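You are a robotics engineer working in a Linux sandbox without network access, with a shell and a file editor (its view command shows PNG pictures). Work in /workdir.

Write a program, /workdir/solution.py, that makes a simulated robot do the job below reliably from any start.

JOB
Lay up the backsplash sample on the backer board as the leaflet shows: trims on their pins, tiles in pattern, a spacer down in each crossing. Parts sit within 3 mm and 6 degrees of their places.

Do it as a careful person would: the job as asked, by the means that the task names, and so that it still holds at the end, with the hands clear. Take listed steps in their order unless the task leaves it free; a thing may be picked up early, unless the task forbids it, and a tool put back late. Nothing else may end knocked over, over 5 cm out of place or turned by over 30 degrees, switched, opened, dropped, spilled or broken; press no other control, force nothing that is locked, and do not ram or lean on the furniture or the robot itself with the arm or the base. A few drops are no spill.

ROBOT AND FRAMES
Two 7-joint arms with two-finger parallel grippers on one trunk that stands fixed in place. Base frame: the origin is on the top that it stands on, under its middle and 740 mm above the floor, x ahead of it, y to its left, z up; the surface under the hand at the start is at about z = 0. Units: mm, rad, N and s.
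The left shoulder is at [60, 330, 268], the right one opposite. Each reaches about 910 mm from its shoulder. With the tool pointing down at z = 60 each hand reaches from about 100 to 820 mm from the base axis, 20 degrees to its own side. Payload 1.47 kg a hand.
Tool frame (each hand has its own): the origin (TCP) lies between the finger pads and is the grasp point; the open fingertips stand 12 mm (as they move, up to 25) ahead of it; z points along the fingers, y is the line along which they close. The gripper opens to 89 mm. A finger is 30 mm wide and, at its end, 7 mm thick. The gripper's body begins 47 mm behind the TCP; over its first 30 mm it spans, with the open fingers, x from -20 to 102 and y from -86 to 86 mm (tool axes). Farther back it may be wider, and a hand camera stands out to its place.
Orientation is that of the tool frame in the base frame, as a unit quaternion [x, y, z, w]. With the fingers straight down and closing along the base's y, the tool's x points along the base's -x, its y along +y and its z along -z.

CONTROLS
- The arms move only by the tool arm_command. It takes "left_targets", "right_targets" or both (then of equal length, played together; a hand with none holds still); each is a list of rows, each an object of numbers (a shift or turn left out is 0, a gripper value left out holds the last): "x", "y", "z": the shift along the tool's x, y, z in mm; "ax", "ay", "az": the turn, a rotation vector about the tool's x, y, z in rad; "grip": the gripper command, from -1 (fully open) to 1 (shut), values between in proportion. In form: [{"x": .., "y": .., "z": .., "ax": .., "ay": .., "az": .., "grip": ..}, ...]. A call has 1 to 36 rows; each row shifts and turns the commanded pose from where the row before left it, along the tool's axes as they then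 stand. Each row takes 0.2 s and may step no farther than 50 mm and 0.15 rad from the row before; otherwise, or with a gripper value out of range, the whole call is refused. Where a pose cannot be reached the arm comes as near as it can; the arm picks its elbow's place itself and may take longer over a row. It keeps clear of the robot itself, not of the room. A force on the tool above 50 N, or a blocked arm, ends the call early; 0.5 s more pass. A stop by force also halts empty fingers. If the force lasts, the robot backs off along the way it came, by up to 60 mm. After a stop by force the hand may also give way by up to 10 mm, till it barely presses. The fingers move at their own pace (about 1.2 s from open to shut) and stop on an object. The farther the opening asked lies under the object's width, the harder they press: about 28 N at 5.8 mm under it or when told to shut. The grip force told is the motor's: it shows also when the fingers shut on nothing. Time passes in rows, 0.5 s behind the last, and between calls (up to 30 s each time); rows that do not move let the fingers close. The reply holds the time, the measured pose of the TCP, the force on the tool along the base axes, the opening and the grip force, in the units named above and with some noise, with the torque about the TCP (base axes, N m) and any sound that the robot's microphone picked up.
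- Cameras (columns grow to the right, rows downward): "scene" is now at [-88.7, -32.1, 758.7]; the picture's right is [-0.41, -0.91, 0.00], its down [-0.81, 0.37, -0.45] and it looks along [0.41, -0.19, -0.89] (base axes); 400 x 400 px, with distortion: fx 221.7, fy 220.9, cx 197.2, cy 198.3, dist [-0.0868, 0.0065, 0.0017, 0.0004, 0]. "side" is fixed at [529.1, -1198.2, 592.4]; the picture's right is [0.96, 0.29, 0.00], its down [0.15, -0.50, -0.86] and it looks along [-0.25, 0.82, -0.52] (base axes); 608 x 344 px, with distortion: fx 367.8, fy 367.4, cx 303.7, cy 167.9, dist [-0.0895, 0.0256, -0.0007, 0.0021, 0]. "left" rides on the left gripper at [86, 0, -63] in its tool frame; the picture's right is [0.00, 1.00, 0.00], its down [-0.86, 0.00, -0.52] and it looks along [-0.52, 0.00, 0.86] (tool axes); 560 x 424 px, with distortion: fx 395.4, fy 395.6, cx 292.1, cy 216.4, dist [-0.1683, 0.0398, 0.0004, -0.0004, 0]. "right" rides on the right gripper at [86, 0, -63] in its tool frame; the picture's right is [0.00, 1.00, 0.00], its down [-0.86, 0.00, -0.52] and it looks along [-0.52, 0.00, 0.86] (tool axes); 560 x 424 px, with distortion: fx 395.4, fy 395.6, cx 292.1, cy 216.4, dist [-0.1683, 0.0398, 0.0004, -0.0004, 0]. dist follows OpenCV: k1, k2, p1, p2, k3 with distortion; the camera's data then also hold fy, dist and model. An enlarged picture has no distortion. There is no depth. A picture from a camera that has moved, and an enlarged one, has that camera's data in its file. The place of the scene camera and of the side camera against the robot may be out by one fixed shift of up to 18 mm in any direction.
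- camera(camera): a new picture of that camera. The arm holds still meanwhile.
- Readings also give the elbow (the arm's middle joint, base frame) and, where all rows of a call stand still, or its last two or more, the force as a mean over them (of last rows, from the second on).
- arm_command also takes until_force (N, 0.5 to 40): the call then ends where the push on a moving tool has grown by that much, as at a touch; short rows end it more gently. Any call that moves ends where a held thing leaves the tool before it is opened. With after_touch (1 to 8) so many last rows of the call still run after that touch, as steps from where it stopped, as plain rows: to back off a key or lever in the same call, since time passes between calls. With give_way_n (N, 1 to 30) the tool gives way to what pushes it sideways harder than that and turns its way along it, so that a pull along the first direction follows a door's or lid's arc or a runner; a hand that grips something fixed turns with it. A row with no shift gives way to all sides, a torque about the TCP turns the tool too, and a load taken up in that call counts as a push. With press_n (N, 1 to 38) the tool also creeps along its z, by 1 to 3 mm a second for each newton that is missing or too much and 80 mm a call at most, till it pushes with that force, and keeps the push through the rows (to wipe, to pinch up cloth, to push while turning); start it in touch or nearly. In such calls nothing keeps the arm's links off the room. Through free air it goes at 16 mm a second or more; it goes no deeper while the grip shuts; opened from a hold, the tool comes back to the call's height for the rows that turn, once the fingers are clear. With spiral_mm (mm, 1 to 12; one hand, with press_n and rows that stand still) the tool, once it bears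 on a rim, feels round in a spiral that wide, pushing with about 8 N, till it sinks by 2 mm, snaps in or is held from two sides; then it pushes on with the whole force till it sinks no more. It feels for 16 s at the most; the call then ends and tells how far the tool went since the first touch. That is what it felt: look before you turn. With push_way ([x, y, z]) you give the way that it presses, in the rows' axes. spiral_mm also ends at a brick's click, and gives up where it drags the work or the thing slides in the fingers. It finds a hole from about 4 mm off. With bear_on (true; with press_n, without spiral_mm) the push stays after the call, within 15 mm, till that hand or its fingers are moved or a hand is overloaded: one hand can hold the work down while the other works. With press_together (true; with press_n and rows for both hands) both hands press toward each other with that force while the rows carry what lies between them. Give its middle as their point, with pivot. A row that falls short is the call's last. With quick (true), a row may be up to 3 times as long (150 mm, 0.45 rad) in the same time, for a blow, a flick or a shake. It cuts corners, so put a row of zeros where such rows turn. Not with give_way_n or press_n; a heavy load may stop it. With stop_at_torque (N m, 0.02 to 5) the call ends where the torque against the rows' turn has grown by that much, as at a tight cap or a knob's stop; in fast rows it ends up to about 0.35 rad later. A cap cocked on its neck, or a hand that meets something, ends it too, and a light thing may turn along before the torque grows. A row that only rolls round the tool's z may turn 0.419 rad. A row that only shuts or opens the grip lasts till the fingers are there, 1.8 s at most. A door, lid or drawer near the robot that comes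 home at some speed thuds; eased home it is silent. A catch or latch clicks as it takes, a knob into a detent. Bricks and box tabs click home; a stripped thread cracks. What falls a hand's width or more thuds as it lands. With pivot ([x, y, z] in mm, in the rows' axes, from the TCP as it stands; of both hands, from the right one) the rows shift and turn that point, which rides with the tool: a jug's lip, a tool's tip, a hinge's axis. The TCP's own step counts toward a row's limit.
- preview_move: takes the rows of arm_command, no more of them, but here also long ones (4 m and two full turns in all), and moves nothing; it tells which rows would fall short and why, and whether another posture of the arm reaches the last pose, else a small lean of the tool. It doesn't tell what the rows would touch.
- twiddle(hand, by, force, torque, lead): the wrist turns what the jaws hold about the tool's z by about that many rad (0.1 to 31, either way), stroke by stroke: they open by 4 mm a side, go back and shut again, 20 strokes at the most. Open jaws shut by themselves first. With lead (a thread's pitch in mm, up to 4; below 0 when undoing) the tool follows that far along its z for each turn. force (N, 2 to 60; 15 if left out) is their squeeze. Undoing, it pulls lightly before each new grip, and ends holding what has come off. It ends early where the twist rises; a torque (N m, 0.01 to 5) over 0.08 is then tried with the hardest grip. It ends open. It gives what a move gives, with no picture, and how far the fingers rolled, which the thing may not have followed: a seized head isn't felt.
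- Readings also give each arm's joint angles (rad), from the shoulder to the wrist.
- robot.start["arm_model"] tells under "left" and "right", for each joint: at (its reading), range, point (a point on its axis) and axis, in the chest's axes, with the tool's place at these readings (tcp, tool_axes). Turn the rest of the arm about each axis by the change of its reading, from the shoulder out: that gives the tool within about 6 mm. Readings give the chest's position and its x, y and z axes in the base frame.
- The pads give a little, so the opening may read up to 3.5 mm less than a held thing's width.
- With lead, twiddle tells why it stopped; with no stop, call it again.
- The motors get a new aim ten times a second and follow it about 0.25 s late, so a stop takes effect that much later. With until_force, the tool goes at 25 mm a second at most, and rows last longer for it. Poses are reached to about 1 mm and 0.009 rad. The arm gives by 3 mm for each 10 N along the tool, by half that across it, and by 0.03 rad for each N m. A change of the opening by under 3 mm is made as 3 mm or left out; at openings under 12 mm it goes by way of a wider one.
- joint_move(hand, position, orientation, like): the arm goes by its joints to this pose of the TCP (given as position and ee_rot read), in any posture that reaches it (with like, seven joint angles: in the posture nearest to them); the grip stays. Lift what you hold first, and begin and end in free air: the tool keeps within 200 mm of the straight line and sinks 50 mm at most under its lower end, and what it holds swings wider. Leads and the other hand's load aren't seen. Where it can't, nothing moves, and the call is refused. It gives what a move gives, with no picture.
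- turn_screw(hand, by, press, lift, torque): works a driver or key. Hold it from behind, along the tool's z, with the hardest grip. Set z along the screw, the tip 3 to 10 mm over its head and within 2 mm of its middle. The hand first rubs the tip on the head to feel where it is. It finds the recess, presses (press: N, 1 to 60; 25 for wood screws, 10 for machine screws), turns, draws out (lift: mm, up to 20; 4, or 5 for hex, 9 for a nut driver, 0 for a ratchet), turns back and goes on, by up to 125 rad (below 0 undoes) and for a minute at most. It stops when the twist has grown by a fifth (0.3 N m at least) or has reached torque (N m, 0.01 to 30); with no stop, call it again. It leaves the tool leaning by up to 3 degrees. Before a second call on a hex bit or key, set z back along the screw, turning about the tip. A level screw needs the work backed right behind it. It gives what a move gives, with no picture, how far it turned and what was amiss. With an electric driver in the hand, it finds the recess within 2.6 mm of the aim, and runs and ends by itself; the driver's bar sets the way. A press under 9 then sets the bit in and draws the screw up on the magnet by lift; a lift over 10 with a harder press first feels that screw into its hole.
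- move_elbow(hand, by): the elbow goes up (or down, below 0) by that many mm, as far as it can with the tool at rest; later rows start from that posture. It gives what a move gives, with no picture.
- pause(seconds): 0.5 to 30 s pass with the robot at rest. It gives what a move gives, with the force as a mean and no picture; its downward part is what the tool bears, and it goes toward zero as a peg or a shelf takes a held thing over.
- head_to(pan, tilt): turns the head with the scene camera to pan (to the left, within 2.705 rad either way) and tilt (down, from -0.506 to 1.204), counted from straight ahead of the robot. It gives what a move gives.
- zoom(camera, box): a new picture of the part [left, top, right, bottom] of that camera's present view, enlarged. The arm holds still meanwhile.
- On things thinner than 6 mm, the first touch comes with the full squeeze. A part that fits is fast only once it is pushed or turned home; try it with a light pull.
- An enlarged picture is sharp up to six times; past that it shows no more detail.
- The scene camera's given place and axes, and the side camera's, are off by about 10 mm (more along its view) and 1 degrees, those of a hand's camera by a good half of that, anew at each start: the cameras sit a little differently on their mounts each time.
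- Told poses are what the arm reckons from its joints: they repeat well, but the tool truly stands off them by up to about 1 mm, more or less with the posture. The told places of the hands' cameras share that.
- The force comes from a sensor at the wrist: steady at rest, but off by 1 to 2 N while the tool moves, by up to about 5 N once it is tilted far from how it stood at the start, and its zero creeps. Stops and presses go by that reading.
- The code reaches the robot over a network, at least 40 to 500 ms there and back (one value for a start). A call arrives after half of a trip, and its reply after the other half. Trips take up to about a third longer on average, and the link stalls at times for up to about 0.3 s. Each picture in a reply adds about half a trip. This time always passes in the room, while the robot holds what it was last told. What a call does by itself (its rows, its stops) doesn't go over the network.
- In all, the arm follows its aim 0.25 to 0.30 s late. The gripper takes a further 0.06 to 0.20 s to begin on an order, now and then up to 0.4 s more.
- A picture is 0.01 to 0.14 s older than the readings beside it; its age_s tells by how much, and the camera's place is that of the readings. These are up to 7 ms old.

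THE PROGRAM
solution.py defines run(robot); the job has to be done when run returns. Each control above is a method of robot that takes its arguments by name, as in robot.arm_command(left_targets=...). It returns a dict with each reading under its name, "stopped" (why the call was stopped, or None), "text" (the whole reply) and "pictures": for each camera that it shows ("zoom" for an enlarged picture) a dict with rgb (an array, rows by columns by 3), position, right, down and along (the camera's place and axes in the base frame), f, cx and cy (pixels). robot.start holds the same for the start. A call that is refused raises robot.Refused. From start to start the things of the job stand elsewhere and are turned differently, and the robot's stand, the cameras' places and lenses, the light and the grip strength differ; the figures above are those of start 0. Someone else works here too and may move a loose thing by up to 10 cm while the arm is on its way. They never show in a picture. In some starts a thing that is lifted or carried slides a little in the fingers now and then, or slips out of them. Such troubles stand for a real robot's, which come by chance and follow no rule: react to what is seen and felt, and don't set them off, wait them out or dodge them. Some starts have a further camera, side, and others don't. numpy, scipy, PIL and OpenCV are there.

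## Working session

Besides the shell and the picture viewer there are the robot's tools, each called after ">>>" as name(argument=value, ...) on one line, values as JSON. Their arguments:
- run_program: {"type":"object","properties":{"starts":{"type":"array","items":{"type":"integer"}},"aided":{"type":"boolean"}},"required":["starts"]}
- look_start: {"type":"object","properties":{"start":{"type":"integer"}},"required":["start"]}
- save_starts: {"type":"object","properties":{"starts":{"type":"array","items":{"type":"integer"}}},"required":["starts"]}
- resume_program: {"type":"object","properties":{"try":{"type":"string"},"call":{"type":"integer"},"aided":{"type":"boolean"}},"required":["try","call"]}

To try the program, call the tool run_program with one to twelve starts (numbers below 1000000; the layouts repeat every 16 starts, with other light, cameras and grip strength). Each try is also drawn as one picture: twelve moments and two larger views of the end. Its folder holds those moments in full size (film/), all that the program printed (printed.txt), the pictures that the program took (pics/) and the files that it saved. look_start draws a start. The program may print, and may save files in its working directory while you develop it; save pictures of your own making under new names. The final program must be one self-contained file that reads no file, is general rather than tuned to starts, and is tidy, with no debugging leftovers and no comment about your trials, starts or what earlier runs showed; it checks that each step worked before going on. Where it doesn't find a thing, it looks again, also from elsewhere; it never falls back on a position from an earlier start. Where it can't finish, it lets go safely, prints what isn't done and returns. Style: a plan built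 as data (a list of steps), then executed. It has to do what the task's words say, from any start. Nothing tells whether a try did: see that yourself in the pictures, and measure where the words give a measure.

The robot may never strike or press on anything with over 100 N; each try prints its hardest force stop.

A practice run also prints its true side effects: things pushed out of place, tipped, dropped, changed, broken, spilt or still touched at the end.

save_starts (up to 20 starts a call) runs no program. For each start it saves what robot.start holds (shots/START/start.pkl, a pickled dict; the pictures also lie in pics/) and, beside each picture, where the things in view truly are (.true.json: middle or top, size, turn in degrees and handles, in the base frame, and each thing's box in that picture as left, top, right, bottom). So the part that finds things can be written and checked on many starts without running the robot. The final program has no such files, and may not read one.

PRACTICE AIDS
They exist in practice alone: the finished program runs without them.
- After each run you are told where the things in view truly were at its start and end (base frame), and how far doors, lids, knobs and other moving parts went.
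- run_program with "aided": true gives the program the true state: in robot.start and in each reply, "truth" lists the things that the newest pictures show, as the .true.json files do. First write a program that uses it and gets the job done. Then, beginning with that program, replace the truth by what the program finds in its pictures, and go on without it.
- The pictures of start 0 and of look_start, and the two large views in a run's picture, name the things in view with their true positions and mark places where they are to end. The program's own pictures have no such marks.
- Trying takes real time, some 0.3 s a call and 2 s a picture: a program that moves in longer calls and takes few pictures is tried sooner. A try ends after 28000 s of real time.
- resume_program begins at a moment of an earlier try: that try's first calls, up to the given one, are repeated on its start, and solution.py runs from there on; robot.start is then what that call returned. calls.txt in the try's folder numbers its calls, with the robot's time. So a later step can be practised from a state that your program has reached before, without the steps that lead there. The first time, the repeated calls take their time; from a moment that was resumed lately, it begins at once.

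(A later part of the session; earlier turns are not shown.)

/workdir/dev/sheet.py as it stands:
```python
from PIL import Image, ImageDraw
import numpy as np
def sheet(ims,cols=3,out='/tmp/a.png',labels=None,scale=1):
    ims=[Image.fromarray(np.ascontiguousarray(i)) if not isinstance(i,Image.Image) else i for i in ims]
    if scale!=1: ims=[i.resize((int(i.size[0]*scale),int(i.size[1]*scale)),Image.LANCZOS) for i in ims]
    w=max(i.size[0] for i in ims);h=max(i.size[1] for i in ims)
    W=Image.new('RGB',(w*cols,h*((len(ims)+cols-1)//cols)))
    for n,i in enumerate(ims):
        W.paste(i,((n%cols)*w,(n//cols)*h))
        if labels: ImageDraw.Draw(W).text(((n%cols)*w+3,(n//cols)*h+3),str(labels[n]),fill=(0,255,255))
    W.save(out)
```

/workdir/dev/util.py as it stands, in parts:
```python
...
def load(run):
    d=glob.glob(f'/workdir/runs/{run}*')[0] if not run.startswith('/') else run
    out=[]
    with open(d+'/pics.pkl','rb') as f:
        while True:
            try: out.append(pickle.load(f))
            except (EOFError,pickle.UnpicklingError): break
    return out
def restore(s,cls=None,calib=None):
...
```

```bash
cd /workdir && for s in 201 204 206 207; do echo "== $s"; grep "SETBACK\|DOUBT \['\|move_aside\|drag_clear\|REFOUND\|Traceback" runs/012_start$s/log.txt | cut -c1-110; done
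```

```text
== 201
[ 152.7 c88] SETBACK the trim is not where it was
[ 310.0 c208] SETBACK the left hand did not get where it was sent
[ 318.2 c215] doubtful_steps DOUBT ['left white tile of row 1', 'right white tile of row 1'] [cpu 0.62]
[ 522.9 c379] SETBACK the right hand did not get where it was sent
[ 532.4 c388] doubtful_steps DOUBT ['right white tile of row 1'] [cpu 1.16]
[ 550.3 c400] SETBACK a finger met something on its way down
[ 617.8 c454] SETBACK a finger met something on its way down
[ 626.3 c460] doubtful_steps DOUBT ['right white tile of row 1'] [cpu 0.69]
[ 702.9 c521] SETBACK the blue liner is not seen between the fingers
[ 717.7 c532] doubtful_steps DOUBT ['right white tile of row 1'] [cpu 1.21]
[ 771.9 c575] SETBACK the right hand did not get where it was sent
[ 781.8 c584] doubtful_steps DOUBT ['left white tile of row 1'] [cpu 1.23]
[ 838.2 c632] SETBACK a finger met something on its way down
[ 861.6 c643] doubtful_steps DOUBT ['left white tile of row 1'] [cpu 1.81]
[ 897.6 c672] SETBACK the white tile is not seen between the fingers
[ 938.6 c691] SETBACK the white tile is not where it was
[1091.8 c796] SETBACK the green tile does not lie where it was put
[1116.0 c807] doubtful_steps DOUBT ['right blue liner of row 3'] [cpu 2.11]
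[1122.8 c809] move_aside -> False [cpu 0.01]
[1135.4 c821] drag_clear -> True [cpu 0.70]
[1313.9 c954] SETBACK the right hand did not get where it was sent
[1545.4 c1063] doubtful_steps DOUBT ['left white tile of row 1', 'middle green tile of row 1'] [cpu 1.62]
[1609.0 c1101] SETBACK the right hand did not get where it was sent
[1736.5 c1158] doubtful_steps DOUBT ['left white tile of row 1', 'right blue liner of row 3'] [cpu 2.03]
[1796.4 c1207] move_aside -> False [cpu 0.00]
[1796.4 c1207] drag_clear -> False [cpu 0.00]
[1796.4 c1207] SETBACK no spacer can be brought to its place
[2016.3 c1314] doubtful_steps DOUBT ['left blue liner of row 3', 'right spacer over row 2'] [cpu 2.18]
[2025.2 c1318] move_aside -> False [cpu 0.00]
[2025.2 c1318] drag_clear -> False [cpu 0.00]
[2025.2 c1318] SETBACK no spacer can be brought to its place
[2242.7 c1420] move_aside -> False [cpu 0.00]
[2242.7 c1420] drag_clear -> False [cpu 0.00]
[2242.7 c1420] SETBACK no spacer can be brought to its place
[2470.6 c1528] move_aside -> False [cpu 0.00]
[2470.6 c1528] drag_clear -> False [cpu 0.00]
[2470.6 c1528] SETBACK no spacer can be brought to its place
[2698.6 c1636] doubtful_steps DOUBT ['middle green tile of row 4', 'left spacer over row 1'] [cpu 2.31]
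[2706.7 c1640] move_aside -> False [cpu 0.00]
[2706.7 c1640] drag_clear -> False [cpu 0.00]
[2706.7 c1640] SETBACK no spacer can be brought to its place
[2812.9 c1697] move_aside -> False [cpu 0.00]
[2812.9 c1697] drag_clear -> False [cpu 0.00]
[2812.9 c1697] SETBACK no spacer can be brought to its place
[2896.7 c1735] move_aside -> False [cpu 0.00]
[2896.7 c1735] drag_clear -> False [cpu 0.00]
[2896.7 c1735] SETBACK no spacer can be brought to its place
[2972.0 c1771] doubtful_steps DOUBT ['right blue liner of row 3'] [cpu 2.14]
[2978.8 c1773] move_aside -> False [cpu 0.00]
[2978.8 c1773] drag_clear -> False [cpu 0.00]
[2978.8 c1773] SETBACK no spacer can be brought to its place
[3054.9 c1810] move_aside -> False [cpu 0.00]
[3054.9 c1810] drag_clear -> False [cpu 0.00]
[3054.9 c1810] SETBACK no spacer can be brought to its place
[3242.7 c1908] doubtful_steps DOUBT ['left white tile of row 1'] [cpu 1.79]
[3254.8 c1918] move_aside -> False [cpu 0.03]
[3254.8 c1918] drag_clear -> False [cpu 0.05]
[3254.8 c1918] SETBACK no spacer can be brought to its place
== 204
[ 374.5 c255] SETBACK the left hand did not get where it was sent
[ 384.4 c262] doubtful_steps DOUBT ['right white tile of row 1'] [cpu 0.78]
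[ 620.9 c451] SETBACK the right hand did not get where it was sent
[ 632.0 c459] doubtful_steps DOUBT ['right white tile of row 1', 'middle green tile of row 1'] [cpu 0.81]
[ 821.6 c601] SETBACK a finger met something on its way down
[ 832.8 c609] doubtful_steps DOUBT ['right green tile of row 2'] [cpu 1.09]
[ 907.9 c679] SETBACK a finger met something on its way down
[ 918.8 c687] doubtful_steps DOUBT ['right green tile of row 2'] [cpu 1.04]
[1010.6 c769] SETBACK a finger met something on its way down
[1024.1 c777] doubtful_steps DOUBT ['right white tile of row 1', 'left blue liner of row 3', 'left white tile 
[1225.0 c962] SETBACK a finger met something on its way down
[1238.7 c970] doubtful_steps DOUBT ['right white tile of row 1', 'left white tile of row 4'] [cpu 1.42]
[1299.9 c1045] SETBACK a finger met something on its way down
[1311.1 c1053] doubtful_steps DOUBT ['right green tile of row 2'] [cpu 1.20]
[1407.6 c1138] move_aside -> True [cpu 2.85]
[1530.1 c1227] doubtful_steps DOUBT ['right white tile of row 4'] [cpu 1.30]
[1672.0 c1333] SETBACK the right hand did not get where it was sent
[1693.4 c1345] doubtful_steps DOUBT ['left white tile of row 1', 'left green tile of row 2', 'right green tile
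[1716.2 c1366] SETBACK the green tile does not lie where it was put
[1729.6 c1374] doubtful_steps DOUBT ['right blue liner of row 3'] [cpu 1.48]
[1747.0 c1393] move_aside -> False [cpu 0.01]
[1747.0 c1393] drag_clear -> False [cpu 0.03]
[1747.0 c1393] SETBACK no green tile can be brought to its place
[1766.3 c1406] doubtful_steps DOUBT ['left white tile of row 1', 'right white tile of row 1', 'right blue line
[1816.5 c1452] move_aside -> False [cpu 0.00]
[1816.5 c1452] drag_clear -> False [cpu 0.00]
[1816.5 c1452] SETBACK no green tile can be brought to its place
[1835.5 c1465] doubtful_steps DOUBT ['right blue liner of row 3', 'right white tile of row 4'] [cpu 1.45]
[1837.9 c1467] SETBACK the blue liner does not lie where it was put
[2101.2 c1599] move_aside -> False [cpu 0.01]
[2101.2 c1599] drag_clear -> False [cpu 0.03]
[2101.2 c1599] SETBACK no green tile can be brought to its place
[2123.0 c1613] move_aside -> False [cpu 0.00]
[2123.0 c1613] drag_clear -> False [cpu 0.00]
[2123.0 c1613] SETBACK no green tile can be brought to its place
[2333.1 c1713] move_aside -> False [cpu 0.01]
[2333.1 c1713] drag_clear -> False [cpu 0.03]
[2333.1 c1713] SETBACK no green tile can be brought to its place
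[2364.8 c1732] doubtful_steps DOUBT ['right white tile of row 4'] [cpu 1.61]
[2396.9 c1748] move_aside -> False [cpu 0.01]
[2396.9 c1748] drag_clear -> False [cpu 0.03]
[2396.9 c1748] SETBACK no green tile can be brought to its place
[2420.3 c1763] doubtful_steps DOUBT ['right white tile of row 1'] [cpu 1.47]
[2423.1 c1765] move_aside -> False [cpu 0.00]
[2423.1 c1765] drag_clear -> False [cpu 0.00]
[2423.1 c1765] SETBACK no green tile can be brought to its place
[2651.6 c1881] doubtful_steps DOUBT ['right white tile of row 1', 'right spacer over row 2'] [cpu 1.55]
[2658.4 c1885] move_aside -> False [cpu 0.00]
[2658.4 c1885] drag_clear -> False [cpu 0.00]
[2658.4 c1885] SETBACK no green tile can be brought to its place
[2681.0 c1898] move_aside -> False [cpu 0.00]
[2681.0 c1898] drag_clear -> False [cpu 0.00]
[2681.0 c1898] SETBACK no green tile can be brought to its place
== 206
[ 183.3 c95] SETBACK the trim is not where it was
[ 814.6 c549] doubtful_steps DOUBT ['left white tile of row 1'] [cpu 0.83]
[1023.9 c696] SETBACK the right hand did not get where it was sent
[1046.1 c708] doubtful_steps DOUBT ['left trim', 'right spacer over row 2'] [cpu 1.41]
[1077.3 c727] SETBACK the right hand did not get where it was sent
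[1097.7 c739] doubtful_steps DOUBT ['right white tile of row 1', 'left blue liner of row 3', 'left spacer over
[1111.7 c743] SETBACK the blue liner does not lie where it was put
[1121.9 c750] doubtful_steps DOUBT ['right white tile of row 1', 'left spacer over row 1', 'left spacer over r
[1152.3 c760] move_aside -> False [cpu 0.01]
[1152.3 c760] drag_clear -> False [cpu 0.03]
[1152.3 c760] SETBACK no blue liner can be brought to its place
[1174.3 c774] doubtful_steps DOUBT ['left green tile of row 2'] [cpu 2.14]
[1206.6 c801] move_aside -> False [cpu 0.00]
[1206.6 c801] drag_clear -> False [cpu 0.00]
[1206.6 c801] SETBACK no blue liner can be brought to its place
[1475.7 c920] doubtful_steps DOUBT ['left white tile of row 1'] [cpu 1.02]
[1480.8 c922] move_aside -> False [cpu 0.00]
[1480.8 c922] drag_clear -> False [cpu 0.00]
[1480.8 c922] SETBACK no blue liner can be brought to its place
[1750.9 c1041] doubtful_steps DOUBT ['left white tile of row 1'] [cpu 1.08]
[1755.3 c1043] move_aside -> False [cpu 0.00]
[1755.3 c1043] drag_clear -> False [cpu 0.00]
[1755.3 c1043] SETBACK no blue liner can be brought to its place
[1909.6 c1113] doubtful_steps DOUBT ['right white tile of row 1', 'left spacer over row 1', 'left spacer over 
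[1932.7 c1122] move_aside -> False [cpu 0.00]
[1932.7 c1122] drag_clear -> False [cpu 0.00]
[1932.7 c1122] SETBACK no blue liner can be brought to its place
[2049.0 c1178] move_aside -> False [cpu 0.00]
[2049.0 c1178] drag_clear -> False [cpu 0.00]
[2049.0 c1178] SETBACK no blue liner can be brought to its place
[2137.4 c1220] doubtful_steps DOUBT ['left white tile of row 1', 'middle green tile of row 1'] [cpu 0.99]
[2147.0 c1224] move_aside -> False [cpu 0.00]
[2147.0 c1224] drag_clear -> False [cpu 0.00]
[2147.0 c1224] SETBACK no blue liner can be brought to its place
[2272.2 c1278] doubtful_steps DOUBT ['left white tile of row 1', 'right white tile of row 1', 'left spacer ove
[2290.9 c1288] move_aside -> False [cpu 0.00]
[2290.9 c1288] drag_clear -> False [cpu 0.00]
[2290.9 c1288] SETBACK no blue liner can be brought to its place
[2417.9 c1348] doubtful_steps DOUBT ['left white tile of row 1', 'left spacer over row 1'] [cpu 0.98]
[2449.2 c1370] move_aside -> False [cpu 0.00]
[2449.2 c1370] drag_clear -> False [cpu 0.00]
[2449.2 c1370] SETBACK no blue liner can be brought to its place
[2545.6 c1419] doubtful_steps DOUBT ['right white tile of row 1', 'left spacer over row 1', 'left spacer over 
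[2604.8 c1451] move_aside -> False [cpu 0.00]
[2604.8 c1451] drag_clear -> False [cpu 0.00]
[2604.8 c1451] SETBACK no blue liner can be brought to its place
== 207
[ 199.9 c136] SETBACK the right hand did not get where it was sent
[ 206.8 c143] doubtful_steps DOUBT ['left white tile of row 1'] [cpu 0.67]
[ 216.8 c150] SETBACK a white tile lies otherwise than it seemed
[ 224.3 c155] move_aside -> False [cpu 0.01]
[ 224.3 c155] drag_clear -> False [cpu 0.07]
[ 224.3 c155] SETBACK no white tile can be brought to its place
[ 248.9 c172] doubtful_steps DOUBT ['left white tile of row 1'] [cpu 0.65]
[ 258.8 c179] SETBACK a white tile lies otherwise than it seemed
[ 267.4 c184] move_aside -> False [cpu 0.01]
[ 267.4 c184] drag_clear -> False [cpu 0.08]
[ 267.4 c184] SETBACK no white tile can be brought to its place
[ 290.4 c201] doubtful_steps DOUBT ['left white tile of row 1'] [cpu 0.64]
[ 300.4 c208] SETBACK a white tile lies otherwise than it seemed
[ 308.4 c213] move_aside -> False [cpu 0.01]
[ 308.4 c213] drag_clear -> False [cpu 0.07]
[ 308.4 c213] SETBACK no white tile can be brought to its place
[ 331.0 c230] doubtful_steps DOUBT ['left white tile of row 1'] [cpu 0.79]
[ 543.9 c415] SETBACK the right hand did not get where it was sent
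[ 605.9 c474] SETBACK the right hand did not get where it was sent
[ 621.7 c491] SETBACK a finger met something on its way down
[ 636.9 c506] SETBACK a finger met something on its way down
[ 659.0 c525] SETBACK the blue liner is not seen between the fingers
[ 680.0 c543] SETBACK the blue liner is not where it was
[ 710.7 c569] SETBACK the blue liner does not line up
[ 983.2 c818] SETBACK a finger met something on its way down
[1203.9 c1025] SETBACK a finger met something on its way down
[1446.1 c1246] SETBACK a finger met something on its way down
[1633.4 c1445] SETBACK a finger met something on its way down
[1642.0 c1451] doubtful_steps DOUBT ['left green tile of row 2'] [cpu 0.81]
[2037.8 c1810] SETBACK a finger met something on its way down
[2049.2 c1819] doubtful_steps DOUBT ['right white tile of row 1'] [cpu 1.20]
[2390.9 c2115] SETBACK a finger met something on its way down
[2399.9 c2121] doubtful_steps DOUBT ['left white tile of row 1'] [cpu 0.96]
[2442.0 c2150] SETBACK a blue liner lies otherwise than it seemed
[2466.9 c2173] SETBACK a finger met something on its way down
[2494.2 c2200] SETBACK a finger met something on its way down
[2524.6 c2230] SETBACK a finger met something on its way down
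```

```bash
cd /workdir && for s in 200 201 202 203 204 205 206 207; do grep -B2 "SETBACK the .* hand did not" runs/012_start$s/log.txt | grep -v "^--" | sed -e 's/ F \[[^]]*\]//' -e 's/  */ /g' | cut -c1-200 | grep -v SETBACK | awk -v s=$s '{print s, $0}'; done | head -50
```

```text
200 [ 363.9 c231] fit_board #59 hits 167/169 pin95 d [-0.02 0.23 -0.02 -0.06 0.06 0.09] [cpu 0.02]
200 [ 365.4 c232] . arm_c l 1 (313.3,-135.9,46.2 y-90.2 tilt0.2,6.0) w 43.6 q [0.89, 0.52, 0.22, 1.89, -0.21, 0.85, -0.34] 
201 [ 308.8 c207] feel_down by 15.0 short 6.1 [cpu 0.00]
201 [ 310.0 c208] . arm_c l 2 (257.8,-291.0,53.7 y-91.6) w 42.9 q [1.16, 0.82, 0.14, 1.36, -0.13, 0.97, -0.26] STOP stopped in row 2 (left hand): the held thing left the tool; the commanded pose is now th
201 [ 519.3 c378] pick_up blue liner (445.1,-586.6,0.0 y100.6) hold (0.0,0.0,27.2 y180.0) w 33.9 TRUE [445.0, -586.0, 5.0] y-80.0 t0 [cpu 0.06]
201 [ 522.9 c379] . arm_c r 25 (451.6,-330.1,71.6 y-84.7) w 27.3 q [-0.23, 0.03, 0.23, 2.52, -0.01, 0.59, 1.49] STOP stopped in row 14 (right hand): the held thing left the tool; the commanded pose is now
201 [ 768.5 c574] pick_up white tile (441.5,128.8,0.0 y120.3) hold (0.0,0.0,25.5 y180.0) w 49.9 TRUE [440.0, 129.0, 5.0] y120.0 t0 [cpu 0.06]
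201 [ 771.9 c575] . arm_c r 19 (443.2,-135.8,70.7 y-82.8) w 43.5 q [0.67, 0.14, -0.2, 2.39, 0.05, 0.62, 1.88] STOP stopped in row 15 (right hand): the held thing left the tool; the commanded pose is now t
201 [1312.5 c953] fit_board #237 hits 268/296 pin68 d [ 0.78 -0.27 -0.26 -0.06 0.04 -0.04] [cpu 0.03]
201 [1313.9 c954] . arm_c r 1 (357.6,-235.8,58.8 y0.3) w 13.9 q [-0.15, -0.2, 0.49, 2.8, 0.18, 0.52, 0.17] 
201 [1607.6 c1100] fit_board #280 hits 273/299 pin67 d [ 1.1 -0.15 -0.17 -0.04 0.01 -0.06] [cpu 0.03]
201 [1609.0 c1101] . arm_c r 1 (358.0,-236.7,58.6 y0.0 tilt0.0,-0.5) w 13.9 q [-0.16, -0.2, 0.5, 2.81, 0.19, 0.51, 0.17] 
202 [ 669.3 c391] pick_up blue liner (173.0,-213.6,0.0 y140.6) hold (15.0,-0.0,27.2 y180.0) w 34.0 TRUE [173.0, -212.0, 5.0] y-39.0 t0 [cpu 0.06]
202 [ 674.9 c392] . arm_c l 23 (357.8,130.4,54.1 y-95.4) w 34.0 q [0.68, -0.02, -0.09, 2.65, -0.01, 0.52, -1.06] 
203 [ 929.9 c756] fit_board #181 hits 291/328 pin83 d [-0.09 0.17 0.57 0.09 -0.34 -0.11] [cpu 0.03]
203 [ 931.3 c757] . arm_c r 2 (347.8,-348.7,58.5 y-0.9 tilt-0.9,-3.1) w 13.9 q [0.22, -0.3, -0.33, 2.92, -0.24, 0.46, 0.13] 
203 [ 974.2 c786] fit_board #188 hits 266/318 pin64 d [-0.09 0.19 0.32 0.1 -0.27 -0.1 ] [cpu 0.03]
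203 [ 975.7 c787] . arm_c r 1 (348.9,-348.6,58.2 y-0.4 tilt-0.6,-1.7) w 13.9 q [0.2, -0.28, -0.3, 2.9, -0.2, 0.48, 0.08] 
204 [ 373.1 c254] pick_up green tile (377.2,262.8,0.0 y73.4) hold (0.0,0.0,25.5 y0.0) w 50.0 TRUE [376.0, 263.0, 5.0] y-107.0 t0 [cpu 0.07]
204 [ 374.5 c255] . arm_c l 34 (393.4,258.4,70.6 y73.9) w 43.3 q [0.18, -0.12, 0.03, 2.7, 0.01, 0.57, 1.49] STOP stopped in row 5 (left hand): the held thing left the tool; the commanded pose is now the m
204 [ 619.5 c450] pick_up white tile (164.4,-593.8,0.0 y97.4) hold (0.0,0.0,25.5 y180.0) w 50.0 TRUE [165.0, -595.0, 5.0] y-83.0 t0 [cpu 0.07]
204 [ 620.9 c451] . arm_c r 36 (168.3,-599.0,71.2 y-82.9) w 43.3 q [-1.15, -0.3, -0.04, 2.87, -0.02, 0.58, 0.27] STOP stopped in row 5 (right hand): the held thing left the tool; the commanded pose is now
204 [1670.8 c1332] line_up goal (358.8,-134.7,42.6 y-3.6 tilt-0.9,5.0) from (359.1,-134.4,58.8 y-4.1 tilt-0.9,5.0) [cpu 0.19]
204 [1672.0 c1333] . arm_c r 1 (359.8,-134.3,58.8 y-3.7 tilt-0.7,5.1) w 14.1 q [0.17, 0.01, 0.39, 2.58, 0.06, 0.64, 0.57] 
205 [ 172.3 c105] pick_up white tile (281.4,24.8,0.0 y109.0) hold (0.0,0.0,25.5 y180.0) w 50.0 TRUE [281.0, 25.0, 5.0] y-71.0 t0 [cpu 0.06]
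205 [ 173.8 c106] . arm_c r 14 (271.3,-24.1,70.6 y-75.0) w 43.2 q [0.81, -0.03, 0.16, 2.6, 0.0, 0.57, 2.27] STOP stopped in row 6 (right hand): the held thing left the tool; the commanded pose is now the 
205 [ 396.1 c281] pick_up green tile (583.0,148.8,0.0 y176.6) hold (0.0,0.0,25.5 y0.0) w 50.0 TRUE [583.0, 150.0, 5.0] y176.0 t0 [cpu 0.07]
205 [ 398.6 c282] . arm_c r 36 (463.7,-17.0,69.7 y161.7) w 43.2 q [0.66, 0.36, 0.0, 2.07, -0.0, 0.71, -2.16] STOP stopped in row 9 (right hand): the held thing left the tool; the commanded pose is now the
205 [ 427.6 c302] pick_up green tile (484.5,21.3,0.0 y165.0) hold (0.0,0.0,25.5 y0.0) w 50.0 TRUE [484.0, 22.0, 5.0] y165.0 t0 [cpu 0.06]
205 [ 429.9 c303] . arm_c r 29 (457.5,-85.2,70.4 y147.0) w 43.2 q [0.59, 0.23, -0.04, 2.25, 0.02, 0.65, -2.03] STOP stopped in row 9 (right hand): the held thing left the tool; the commanded pose is now t
205 [ 638.2 c483] pick_up blue liner (224.6,-592.9,0.0 y78.4) hold (0.0,0.0,27.2 y0.0) w 33.8 TRUE [225.0, -592.0, 5.0] y-102.0 t0 [cpu 0.07]
205 [ 642.2 c484] . arm_c r 19 (353.8,-292.7,72.7 y89.7) w 27.4 q [-0.39, -0.33, 0.57, 2.84, 0.32, 0.61, -1.67] STOP stopped in row 17 (right hand): the held thing left the tool; the commanded pose is now
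205 [ 753.0 c579] pick_up white tile (259.1,166.7,0.0 y14.7) hold (0.0,0.0,25.5 y180.0) w 50.0 TRUE [259.0, 168.0, 5.0] y-165.0 t0 [cpu 0.06]
205 [ 760.2 c580] . arm_c r 36 (422.2,-137.3,71.4 y-34.3) w 42.8 q [1.27, 0.12, -0.77, 2.45, 0.14, 0.61, 0.98] STOP stopped in row 33 (right hand): the held thing left the tool; the commanded pose is now 
206 [1022.3 c695] fit_board #169 hits 281/322 pin70 d [ 0.13 -0.72 0.24 -0.23 -0.35 -0.15] [cpu 0.03]
206 [1023.9 c696] . arm_c r 1 (359.3,-245.4,58.7 y4.7 tilt0.4,6.4) w 14.0 q [0.02, -0.12, 0.25, 2.71, 0.09, 0.66, 0.11] 
206 [1075.7 c726] fit_board #178 hits 279/322 pin83 d [ 0.3 -0.59 -0.31 -0.33 -0.24 -0.1 ] [cpu 0.03]
206 [1077.3 c727] . arm_c r 1 (357.4,-246.0,58.2 y6.0 tilt-0.2,2.9) w 14.0 q [-0.0, -0.16, 0.29, 2.77, 0.1, 0.58, 0.1] 
207 [ 193.9 c135] pick_up white tile (97.7,-559.0,0.0 y148.6) hold (0.0,0.0,25.5 y0.0) w 50.2 TRUE [98.0, -559.0, 5.0] y149.0 t0 [cpu 0.06]
207 [ 199.9 c136] . arm_c r 36 (227.9,-469.4,70.9 y-25.2) w 42.2 q [-0.44, -0.67, -0.37, 3.09, -0.34, 0.72, -0.03] STOP stopped in row 28 (right hand): the held thing left the tool; the commanded pose is 
207 [ 541.8 c414] pick_up blue liner (308.9,-561.6,0.0 y99.9) hold (0.0,0.0,27.2 y180.0) w 34.0 TRUE [309.0, -563.0, 5.0] y-80.0 t0 [cpu 0.06]
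207 [ 543.9 c415] . arm_c r 21 (358.6,-481.8,72.8 y-83.0) w 25.7 q [-0.58, -0.15, 0.11, 2.72, 0.02, 0.57, 0.96] STOP stopped in row 9 (right hand): the held thing left the tool; the commanded pose is now 
207 [ 603.2 c473] pick_up blue liner (486.3,-540.3,0.0 y169.3) hold (0.0,0.0,27.2 y180.0) w 34.0 TRUE [487.0, -540.0, 5.0] y-11.0 t0 [cpu 0.21]
207 [ 605.9 c474] . arm_c r 19 (420.4,-452.5,72.8 y45.4) w 25.7 q [-0.43, -0.01, 0.1, 2.56, 0.0, 0.58, -1.12] STOP stopped in row 11 (right hand): the held thing left the tool; the commanded pose is now t
```

```bash
cd /workdir && V=1 W=230 dev/L 012_start201 1305 1316; echo; V=1 W=230 dev/L 012_start203 925 932; echo; V=1 W=260 dev/L 012_start202 660 676 | tail -8; echo;  V=1 W=230 dev/L 012_start206 1018 1024;  echo; V=1 W=230 dev/L 012_start200 352 366
```

```text
[1306.0 c951] . arm_c r 1 (406.3,-706.5,37.8 y-16.6) w 13.9 F [0.9, 0.0, 0.5] 
[1306.0 c951] pick_up spacer (406.2,-706.6,0.0 y-16.6) hold (0.0,0.0,37.1 y0.0) w 13.9 TRUE [315.0, -460.0, 19.0] y90.0 t0
[1312.5 c952] . arm_c r 29 (361.9,-235.7,64.5 y0.3) w 13.9 F [0.9, -0.2, 0.3] 
[1312.5 c953] picture #237 right
[1312.5 c953] in_hand #237 hold (-7.3,0.5,27.9 y-0.3) 36/46 pin22
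[1312.5 c953] fit_board #237 hits 268/296 pin68 d [ 0.78 -0.27 -0.26 -0.06 0.04 -0.04]
[1313.9 c954] . arm_c r 1 (357.6,-235.8,58.8 y0.3) w 13.9 F [2.2, -1.3, 5.7] 
[1313.9 c954] SETBACK the right hand did not get where it was sent

[ 925.5 c749] . arm_c r 2 (354.7,-348.9,62.8 y0.8 tilt-0.3,5.4) w 13.9 F [0.2, -0.4, -0.5] 
[ 925.5 c750] picture #179 right
[ 925.5 c750] in_hand #179 hold (1.1,1.0,36.0 y-2.7 tilt-0.4,4.9) 33/47 pin22
[ 925.5 c750] fit_board #179 hits 297/335 pin83 d [-0.07 0.13 0.47 0.07 -0.32 -0.11]
[ 925.5 c750] line_up goal (354.6,-349.0,47.6 y0.0 tilt-0.3,5.4) from (354.7,-348.9,62.8 y0.8 tilt-0.3,5.4)
[ 926.6 c751] . arm_c r 1 (354.5,-348.9,59.1 y0.1 tilt-0.3,5.5) w 13.9 F [0.1, -0.2, -0.5] 
[ 927.7 c752] . arm_c r 6 (355.2,-348.9,58.1 y0.1 tilt-0.3,5.4) w 13.9 F [-0.1, -0.1, 0.2] {'until_force': 7} STOP stopped in row 3 (right hand): the force on the tool changed by as much as was asked; the commanded pose now lies o
[ 927.7 c752] feel_down by 15.0 short 13.5
[ 928.8 c753] . arm_c r 2 (355.0,-348.7,62.7 y0.1 tilt-0.3,5.4) w 13.9 F [0.2, -0.2, -0.6] 
[ 928.8 c754] picture #180 right
[ 928.8 c754] in_hand #180 hold (-3.8,1.7,31.1 y-2.9 tilt-0.5,3.7) 39/58 pin24
[ 928.8 c754] fit_board #180 hits 305/325 pin82 d [-0.24 0.09 0.54 0.06 -0.3 -0.12]
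[ 929.9 c755] . arm_c r 1 (350.4,-348.4,58.4 y0.1 tilt-0.3,5.5) w 13.9 F [-0.3, -0.1, 1.2] 
[ 929.9 c756] picture #181 right
[ 929.9 c756] in_hand #181 hold (-7.4,2.2,29.1 y-3.6 tilt-0.9,-3.3) 34/55 pin26
[ 929.9 c756] fit_board #181 hits 291/328 pin83 d [-0.09 0.17 0.57 0.09 -0.34 -0.11]
[ 931.3 c757] . arm_c r 2 (347.8,-348.7,58.5 y-0.9 tilt-0.9,-3.1) w 13.9 F [-1.7, -1.1, 6.8] 
[ 931.3 c757] SETBACK the right hand did not get where it was sent

[ 662.9 c389] picture #97 left
[ 662.9 c389] note wanted (173.0,-213.6,0.0 y140.6) #97 green:1 white:2 blue :1 trim:1 space:6
[ 666.7 c390] . arm_c l 10 (161.5,-202.9,26.8 y-38.9) w 45.5 F [0.0, 0.8, -0.2] {'until_force': 5} 
[ 666.7 c390] feel_down by 28.0 short -0.4
[ 669.3 c391] . arm_c l 1 (161.5,-203.0,27.2 y-38.9) w 34.0 F [0.0, 1.1, 0.2] 
[ 669.3 c391] pick_up blue liner (173.0,-213.6,0.0 y140.6) hold (15.0,-0.0,27.2 y180.0) w 34.0 TRUE [173.0, -212.0, 5.0] y-39.0 t0
[ 674.9 c392] . arm_c l 23 (357.8,130.4,54.1 y-95.4) w 34.0 F [-0.3, 1.2, -0.9] 
[ 674.9 c392] SETBACK the left hand did not get where it was sent

[1020.7 c692] . arm_c r 18 (360.2,-246.9,64.7 y-0.3) w 14.0 F [-1.4, 0.8, -0.4] 
[1020.7 c693] picture #168 right
[1020.7 c693] in_hand #168 hold (-1.2,-1.3,32.5 y3.7 tilt0.3,4.6) 39/55 pin20
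[1020.7 c693] fit_board #168 hits 279/296 pin55 d [ 0.33 -1.04 0.36 -0.26 -0.33 -0.15]
[1022.3 c694] . arm_c r 1 (360.6,-245.5,59.6 y4.3 tilt0.2,5.0) w 14.0 F [-0.5, 0.5, 0.4] 
[1022.3 c695] picture #169 right
[1022.3 c695] in_hand #169 hold (-5.2,-1.7,27.5 y4.3 tilt0.6,6.9) 38/56 pin29
[1022.3 c695] fit_board #169 hits 281/322 pin70 d [ 0.13 -0.72 0.24 -0.23 -0.35 -0.15]
[1023.9 c696] . arm_c r 1 (359.3,-245.4,58.7 y4.7 tilt0.4,6.4) w 14.0 F [1.9, 0.8, 6.6] 
[1023.9 c696] SETBACK the right hand did not get where it was sent

[ 354.1 c220] . arm_c l 22 (308.8,-169.7,53.2 y-91.6) w 50.0 F [-0.1, 0.1, -0.2] 
[ 354.1 c221] picture #55 left
[ 354.1 c221] in_hand #55 hold (0.8,-2.2,25.5 y179.8) 41/69 pin17
[ 354.1 c221] fit_board #55 hits 160/163 pin57 d [ 0.18 0.36 -0.18 0.07 -0.07 0.02]
[ 354.1 c221] line_up goal (309.5,-169.4,37.7 y-92.3) from (308.8,-169.7,53.2 y-91.6)
[ 355.6 c222] . arm_c l 1 (310.0,-171.9,50.0 y-92.3) w 50.0 F [0.2, 0.0, -0.6] 
[ 357.4 c223] . arm_c l 6 (312.3,-174.2,45.1 y-91.9) w 43.2 F [0.5, 0.0, 0.3] {'until_force': 4} STOP stopped in row 4 (left hand): the held thing left the tool; the commanded pose is now the measured one 
[ 357.4 c223] feel_down by 15.0 short 10.4
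[ 358.6 c224] . arm_c l 2 (309.6,-170.0,52.7 y-92.4) w 43.2 F [0.6, -0.6, 0.2] 
[ 358.6 c225] picture #56 left
[ 358.6 c225] in_hand #56 hold (9.8,-1.7,29.8 y-179.0 tilt-0.9,7.1) 47/71 pin18
[ 358.6 c225] fit_board #56 hits 149/153 pin44 d [ 0.38 0.32 -0.35 0.07 -0.12 -0.01]
[ 360.5 c226] . arm_c l 1 (308.9,-160.8,57.4 y-90.8 tilt-0.7,7.1) w 43.2 F [0.4, -0.1, 0.4] 
[ 360.5 c227] picture #57 left
[ 360.5 c227] in_hand #57 hold (23.7,-2.8,21.8 y-178.3 tilt-0.7,6.6) 50/75 pin14
[ 360.5 c227] fit_board #57 hits 167/170 pin68 d [ 0.23 0.37 -0.33 -0.03 -0.02 -0.03]
[ 362.4 c228] . arm_c l 1 (310.7,-147.5,49.7 y-90.4 tilt-0.6,7.1) w 43.2 F [-0.3, 0.0, 0.2] 
[ 362.4 c229] picture #58 left
[ 362.4 c229] in_hand #58 hold (33.4,-3.6,18.3 y-178.1 tilt-0.2,8.3) 60/80 pin20
[ 362.4 c229] fit_board #58 hits 160/162 pin81 d [ 0.06 0.2 -0.2 -0.07 0. 0.03]
[ 363.9 c230] . arm_c l 1 (312.7,-138.0,46.9 y-90.5 tilt-0.5,6.8) w 43.2 F [-0.3, -1.6, 3.1] 
[ 363.9 c231] picture #59 left
[ 363.9 c231] in_hand #59 hold (38.7,-4.2,13.0 y-178.0 tilt-0.1,6.2) 57/87 pin14
[ 363.9 c231] fit_board #59 hits 167/169 pin95 d [-0.02 0.23 -0.02 -0.06 0.06 0.09]
[ 365.4 c232] . arm_c l 1 (313.3,-135.9,46.2 y-90.2 tilt0.2,6.0) w 43.6 F [0.8, -3.2, 6.2] 
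[ 365.4 c232] SETBACK the left hand did not get where it was sent
```

```bash
cd /workdir && cat dev/util.py; V=1 W=230 dev/L 012_start200 335 355
```

```text
import sys,pickle,time,json,glob; sys.path[:0]=['/workdir','/workdir/dev']
from main import *
import main
from sheet import sheet
np.set_printoptions(precision=2,suppress=True,linewidth=220)
def P(T):
    if T is None: return 'None'
    return f"({T[0,3]:.1f},{T[1,3]:.1f},{T[2,3]:.1f} y{np.degrees(heading(T)):.1f})"
class FakeRobot:
    def __init__(s,n): s.start=pickle.load(open(f'/workdir/shots/{n}/start.pkl','rb'))
def draw(pic,items,scale=1.0,base=None):
    im=cv2.resize(pic.rgb,None,fx=scale,fy=scale,interpolation=cv2.INTER_CUBIC) if base is None else base
    for it,col in items:
        if isinstance(it,Solid):
            sk=outline(it,(0,0,0),2); f=np.einsum('nfk,nk->nf',sk[:,2:4],pic.eye-sk[:,0])>0
            px=pic.pixels(sk[f[:,0]!=f[:,1],0])
        elif isinstance(it,Fit):
            for p in it.match.pixels: cv2.circle(im,tuple(np.rint(((p+.5)*scale-.5)*4).astype(int)),3,(255,255,0),-1,cv2.LINE_AA,2)
            px=pic.pixels(apply(it.at,it.match.points))
        else: px=pic.pixels(it)
        for p in px: cv2.circle(im,tuple(np.rint(((p+.5)*scale-.5)*4).astype(int)),3,col,-1,cv2.LINE_AA,2)
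    return im
def load(run):
    d=glob.glob(f'/workdir/runs/{run}*')[0] if not run.startswith('/') else run
    out=[]
    with open(d+'/pics.pkl','rb') as f:
        while True:
            try: out.append(pickle.load(f))
            except (EOFError,pickle.UnpicklingError): break
    return out
def restore(s,cls=None,calib=None):
    b=(cls or getattr(main,'Job',Bench))(FakeRobot(0))
    arm=b.arms[s['side']=='right']
    c=calib or s
    arm.tool,arm.opening,arm.mount,arm.grey,arm.board=s['tool'],s['opening'],c['mount'],c['grey'],c['armboard']
    arm.aim=arm.tool; arm.angles=s['angles']
    b.board,b.leaflet=c['board'],c['leaflet']
    if b.leaflet is not None: b.tall+=[CARD.at(b.leaflet),CARD_FOOT.at(b.leaflet)]
    if b.board is not None:
        b.cells=apply(b.board,lattice(np.arange(-600,601,40),np.arange(-440,441,40),(0,))); b.is_table=np.zeros(len(b.cells),bool)
    K={k.name:k for k in KINDS}; S={t.name:t for t in PLAN}
    S.update({f'row {t.name[-1]}, {t.name[:-9]}':t for t in PLAN})
    b.loose=[Part(K[n],at,d) for n,at,d in s['loose']]; b.laid={S[n]:at for n,at in s['laid'].items()}
    if s.get('worktop') is not None: b.add_to_worktop(s['worktop'])
    elif b.leaflet is not None:
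        b.add_to_worktop(b.board_points(b.board))
        for p in b.loose: b.add_to_worktop(apply(p.at,p.kind.footprint(0)))
    b.active=arm
    pic=Picture(dict(s['shot'],rgb=cv2.imdecode(s['png'],1)),arm); pic.n=s['n']
    return b,pic
[ 336.0 c209] . arm_c l 1 (240.7,-249.9,99.7 y-91.5) w 14.4 F [0.0, 0.2, 0.7] 
[ 337.8 c210] . arm_c l 1 (240.5,-250.0,99.3 y-91.5) w 62.4 F [0.0, 0.1, 0.4] 
[ 340.1 c211] . joint l 0 (364.6,182.7,100.0 y-87.9) w 62.4 F [0.1, 0.1, 0.2] dq 0.01 
[ 340.1 c212] enter 96 routes -> left cost 1.2 (365.1,182.0,100.0 y-87.6) (365.1,182.0,25.5 y-87.6) (365.1,182.0,70.5 y-87.6) (308.4,-169.1,70.5 y-91.6) (308.4,-169.1,52.5 y-91.6) (308.4,-169.1,37.5 y-91.6)
[ 340.1 c213] picture #53 left
[ 340.1 c213] note wanted (364.7,181.8,0.0 y92.4) #53 green:3 white:3 blue :3 trim:0 space:6
[ 342.0 c214] . arm_c l 1 (364.7,181.7,99.9 y-87.9) w 62.4 F [-0.1, -0.3, 0.3] 
[ 342.0 c215] enter 32 routes -> left cost 1.2 (364.7,181.8,100.0 y-87.6) (364.7,181.8,25.5 y-87.6) (364.7,181.8,70.5 y-87.6) (308.4,-169.1,70.5 y-91.6) (308.4,-169.1,52.5 y-91.6) (308.4,-169.1,37.5 y-91.6)
[ 343.5 c216] . arm_c l 2 (364.3,181.8,54.0 y-87.9) w 62.4 F [0.6, -0.1, 0.6] 
[ 343.5 c217] picture #54 left
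[ 343.5 c217] note wanted (364.9,181.5,0.0 y92.4) #54 green:3 white:3 blue :3 trim:0 space:6
[ 346.9 c218] . arm_c l 10 (364.5,181.7,26.0 y-87.9) w 62.4 F [0.1, -0.4, 0.3] {'until_force': 5} 
[ 346.9 c218] feel_down by 28.0 short 0.5
[ 348.8 c219] . arm_c l 1 (364.7,181.7,26.3 y-87.4) w 50.0 F [0.3, 0.3, 1.2] 
[ 348.8 c219] pick_up green tile (364.9,181.5,0.0 y92.4) hold (0.0,0.0,25.5 y180.0) w 50.0 TRUE [366.0, 183.0, 5.0] y93.0 t0
[ 354.1 c220] . arm_c l 22 (308.8,-169.7,53.2 y-91.6) w 50.0 F [-0.1, 0.1, -0.2] 
[ 354.1 c221] picture #55 left
[ 354.1 c221] in_hand #55 hold (0.8,-2.2,25.5 y179.8) 41/69 pin17
[ 354.1 c221] fit_board #55 hits 160/163 pin57 d [ 0.18 0.36 -0.18 0.07 -0.07 0.02]
[ 354.1 c221] line_up goal (309.5,-169.4,37.7 y-92.3) from (308.8,-169.7,53.2 y-91.6)
```

```bash
cd /workdir && cat dev/sheet.py && cat > /tmp/v1.py <<'EOF'
import sys; sys.path.insert(0,'/workdir/dev')
from util import *
ims=[]
for run,ns in (('012_start200',(55,56)),('012_start201',(237,)),('012_start203',(179,181))):
    S={s['n']:s for s in load(run)}
    for n in ns:
        b,pic=restore(S[n]); ims.append(pic.rgb)
out=np.vstack([np.hstack(ims[:2]+[ims[2]]),np.hstack(ims[3:]+[ims[2]*0])])
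cv2.imwrite('/tmp/v.png',out[...,::-1])
EOF
python3 /tmp/v1.py
```

```text
from PIL import Image, ImageDraw
import numpy as np
def sheet(ims,cols=3,out='/tmp/a.png',labels=None,scale=1):
    ims=[Image.fromarray(np.ascontiguousarray(i)) if not isinstance(i,Image.Image) else i for i in ims]
    if scale!=1: ims=[i.resize((int(i.size[0]*scale),int(i.size[1]*scale)),Image.LANCZOS) for i in ims]
    w=max(i.size[0] for i in ims);h=max(i.size[1] for i in ims)
    W=Image.new('RGB',(w*cols,h*((len(ims)+cols-1)//cols)))
    for n,i in enumerate(ims):
        W.paste(i,((n%cols)*w,(n//cols)*h))
        if labels: ImageDraw.Draw(W).text(((n%cols)*w+3,(n//cols)*h+3),str(labels[n]),fill=(0,255,255))
    W.save(out)
```

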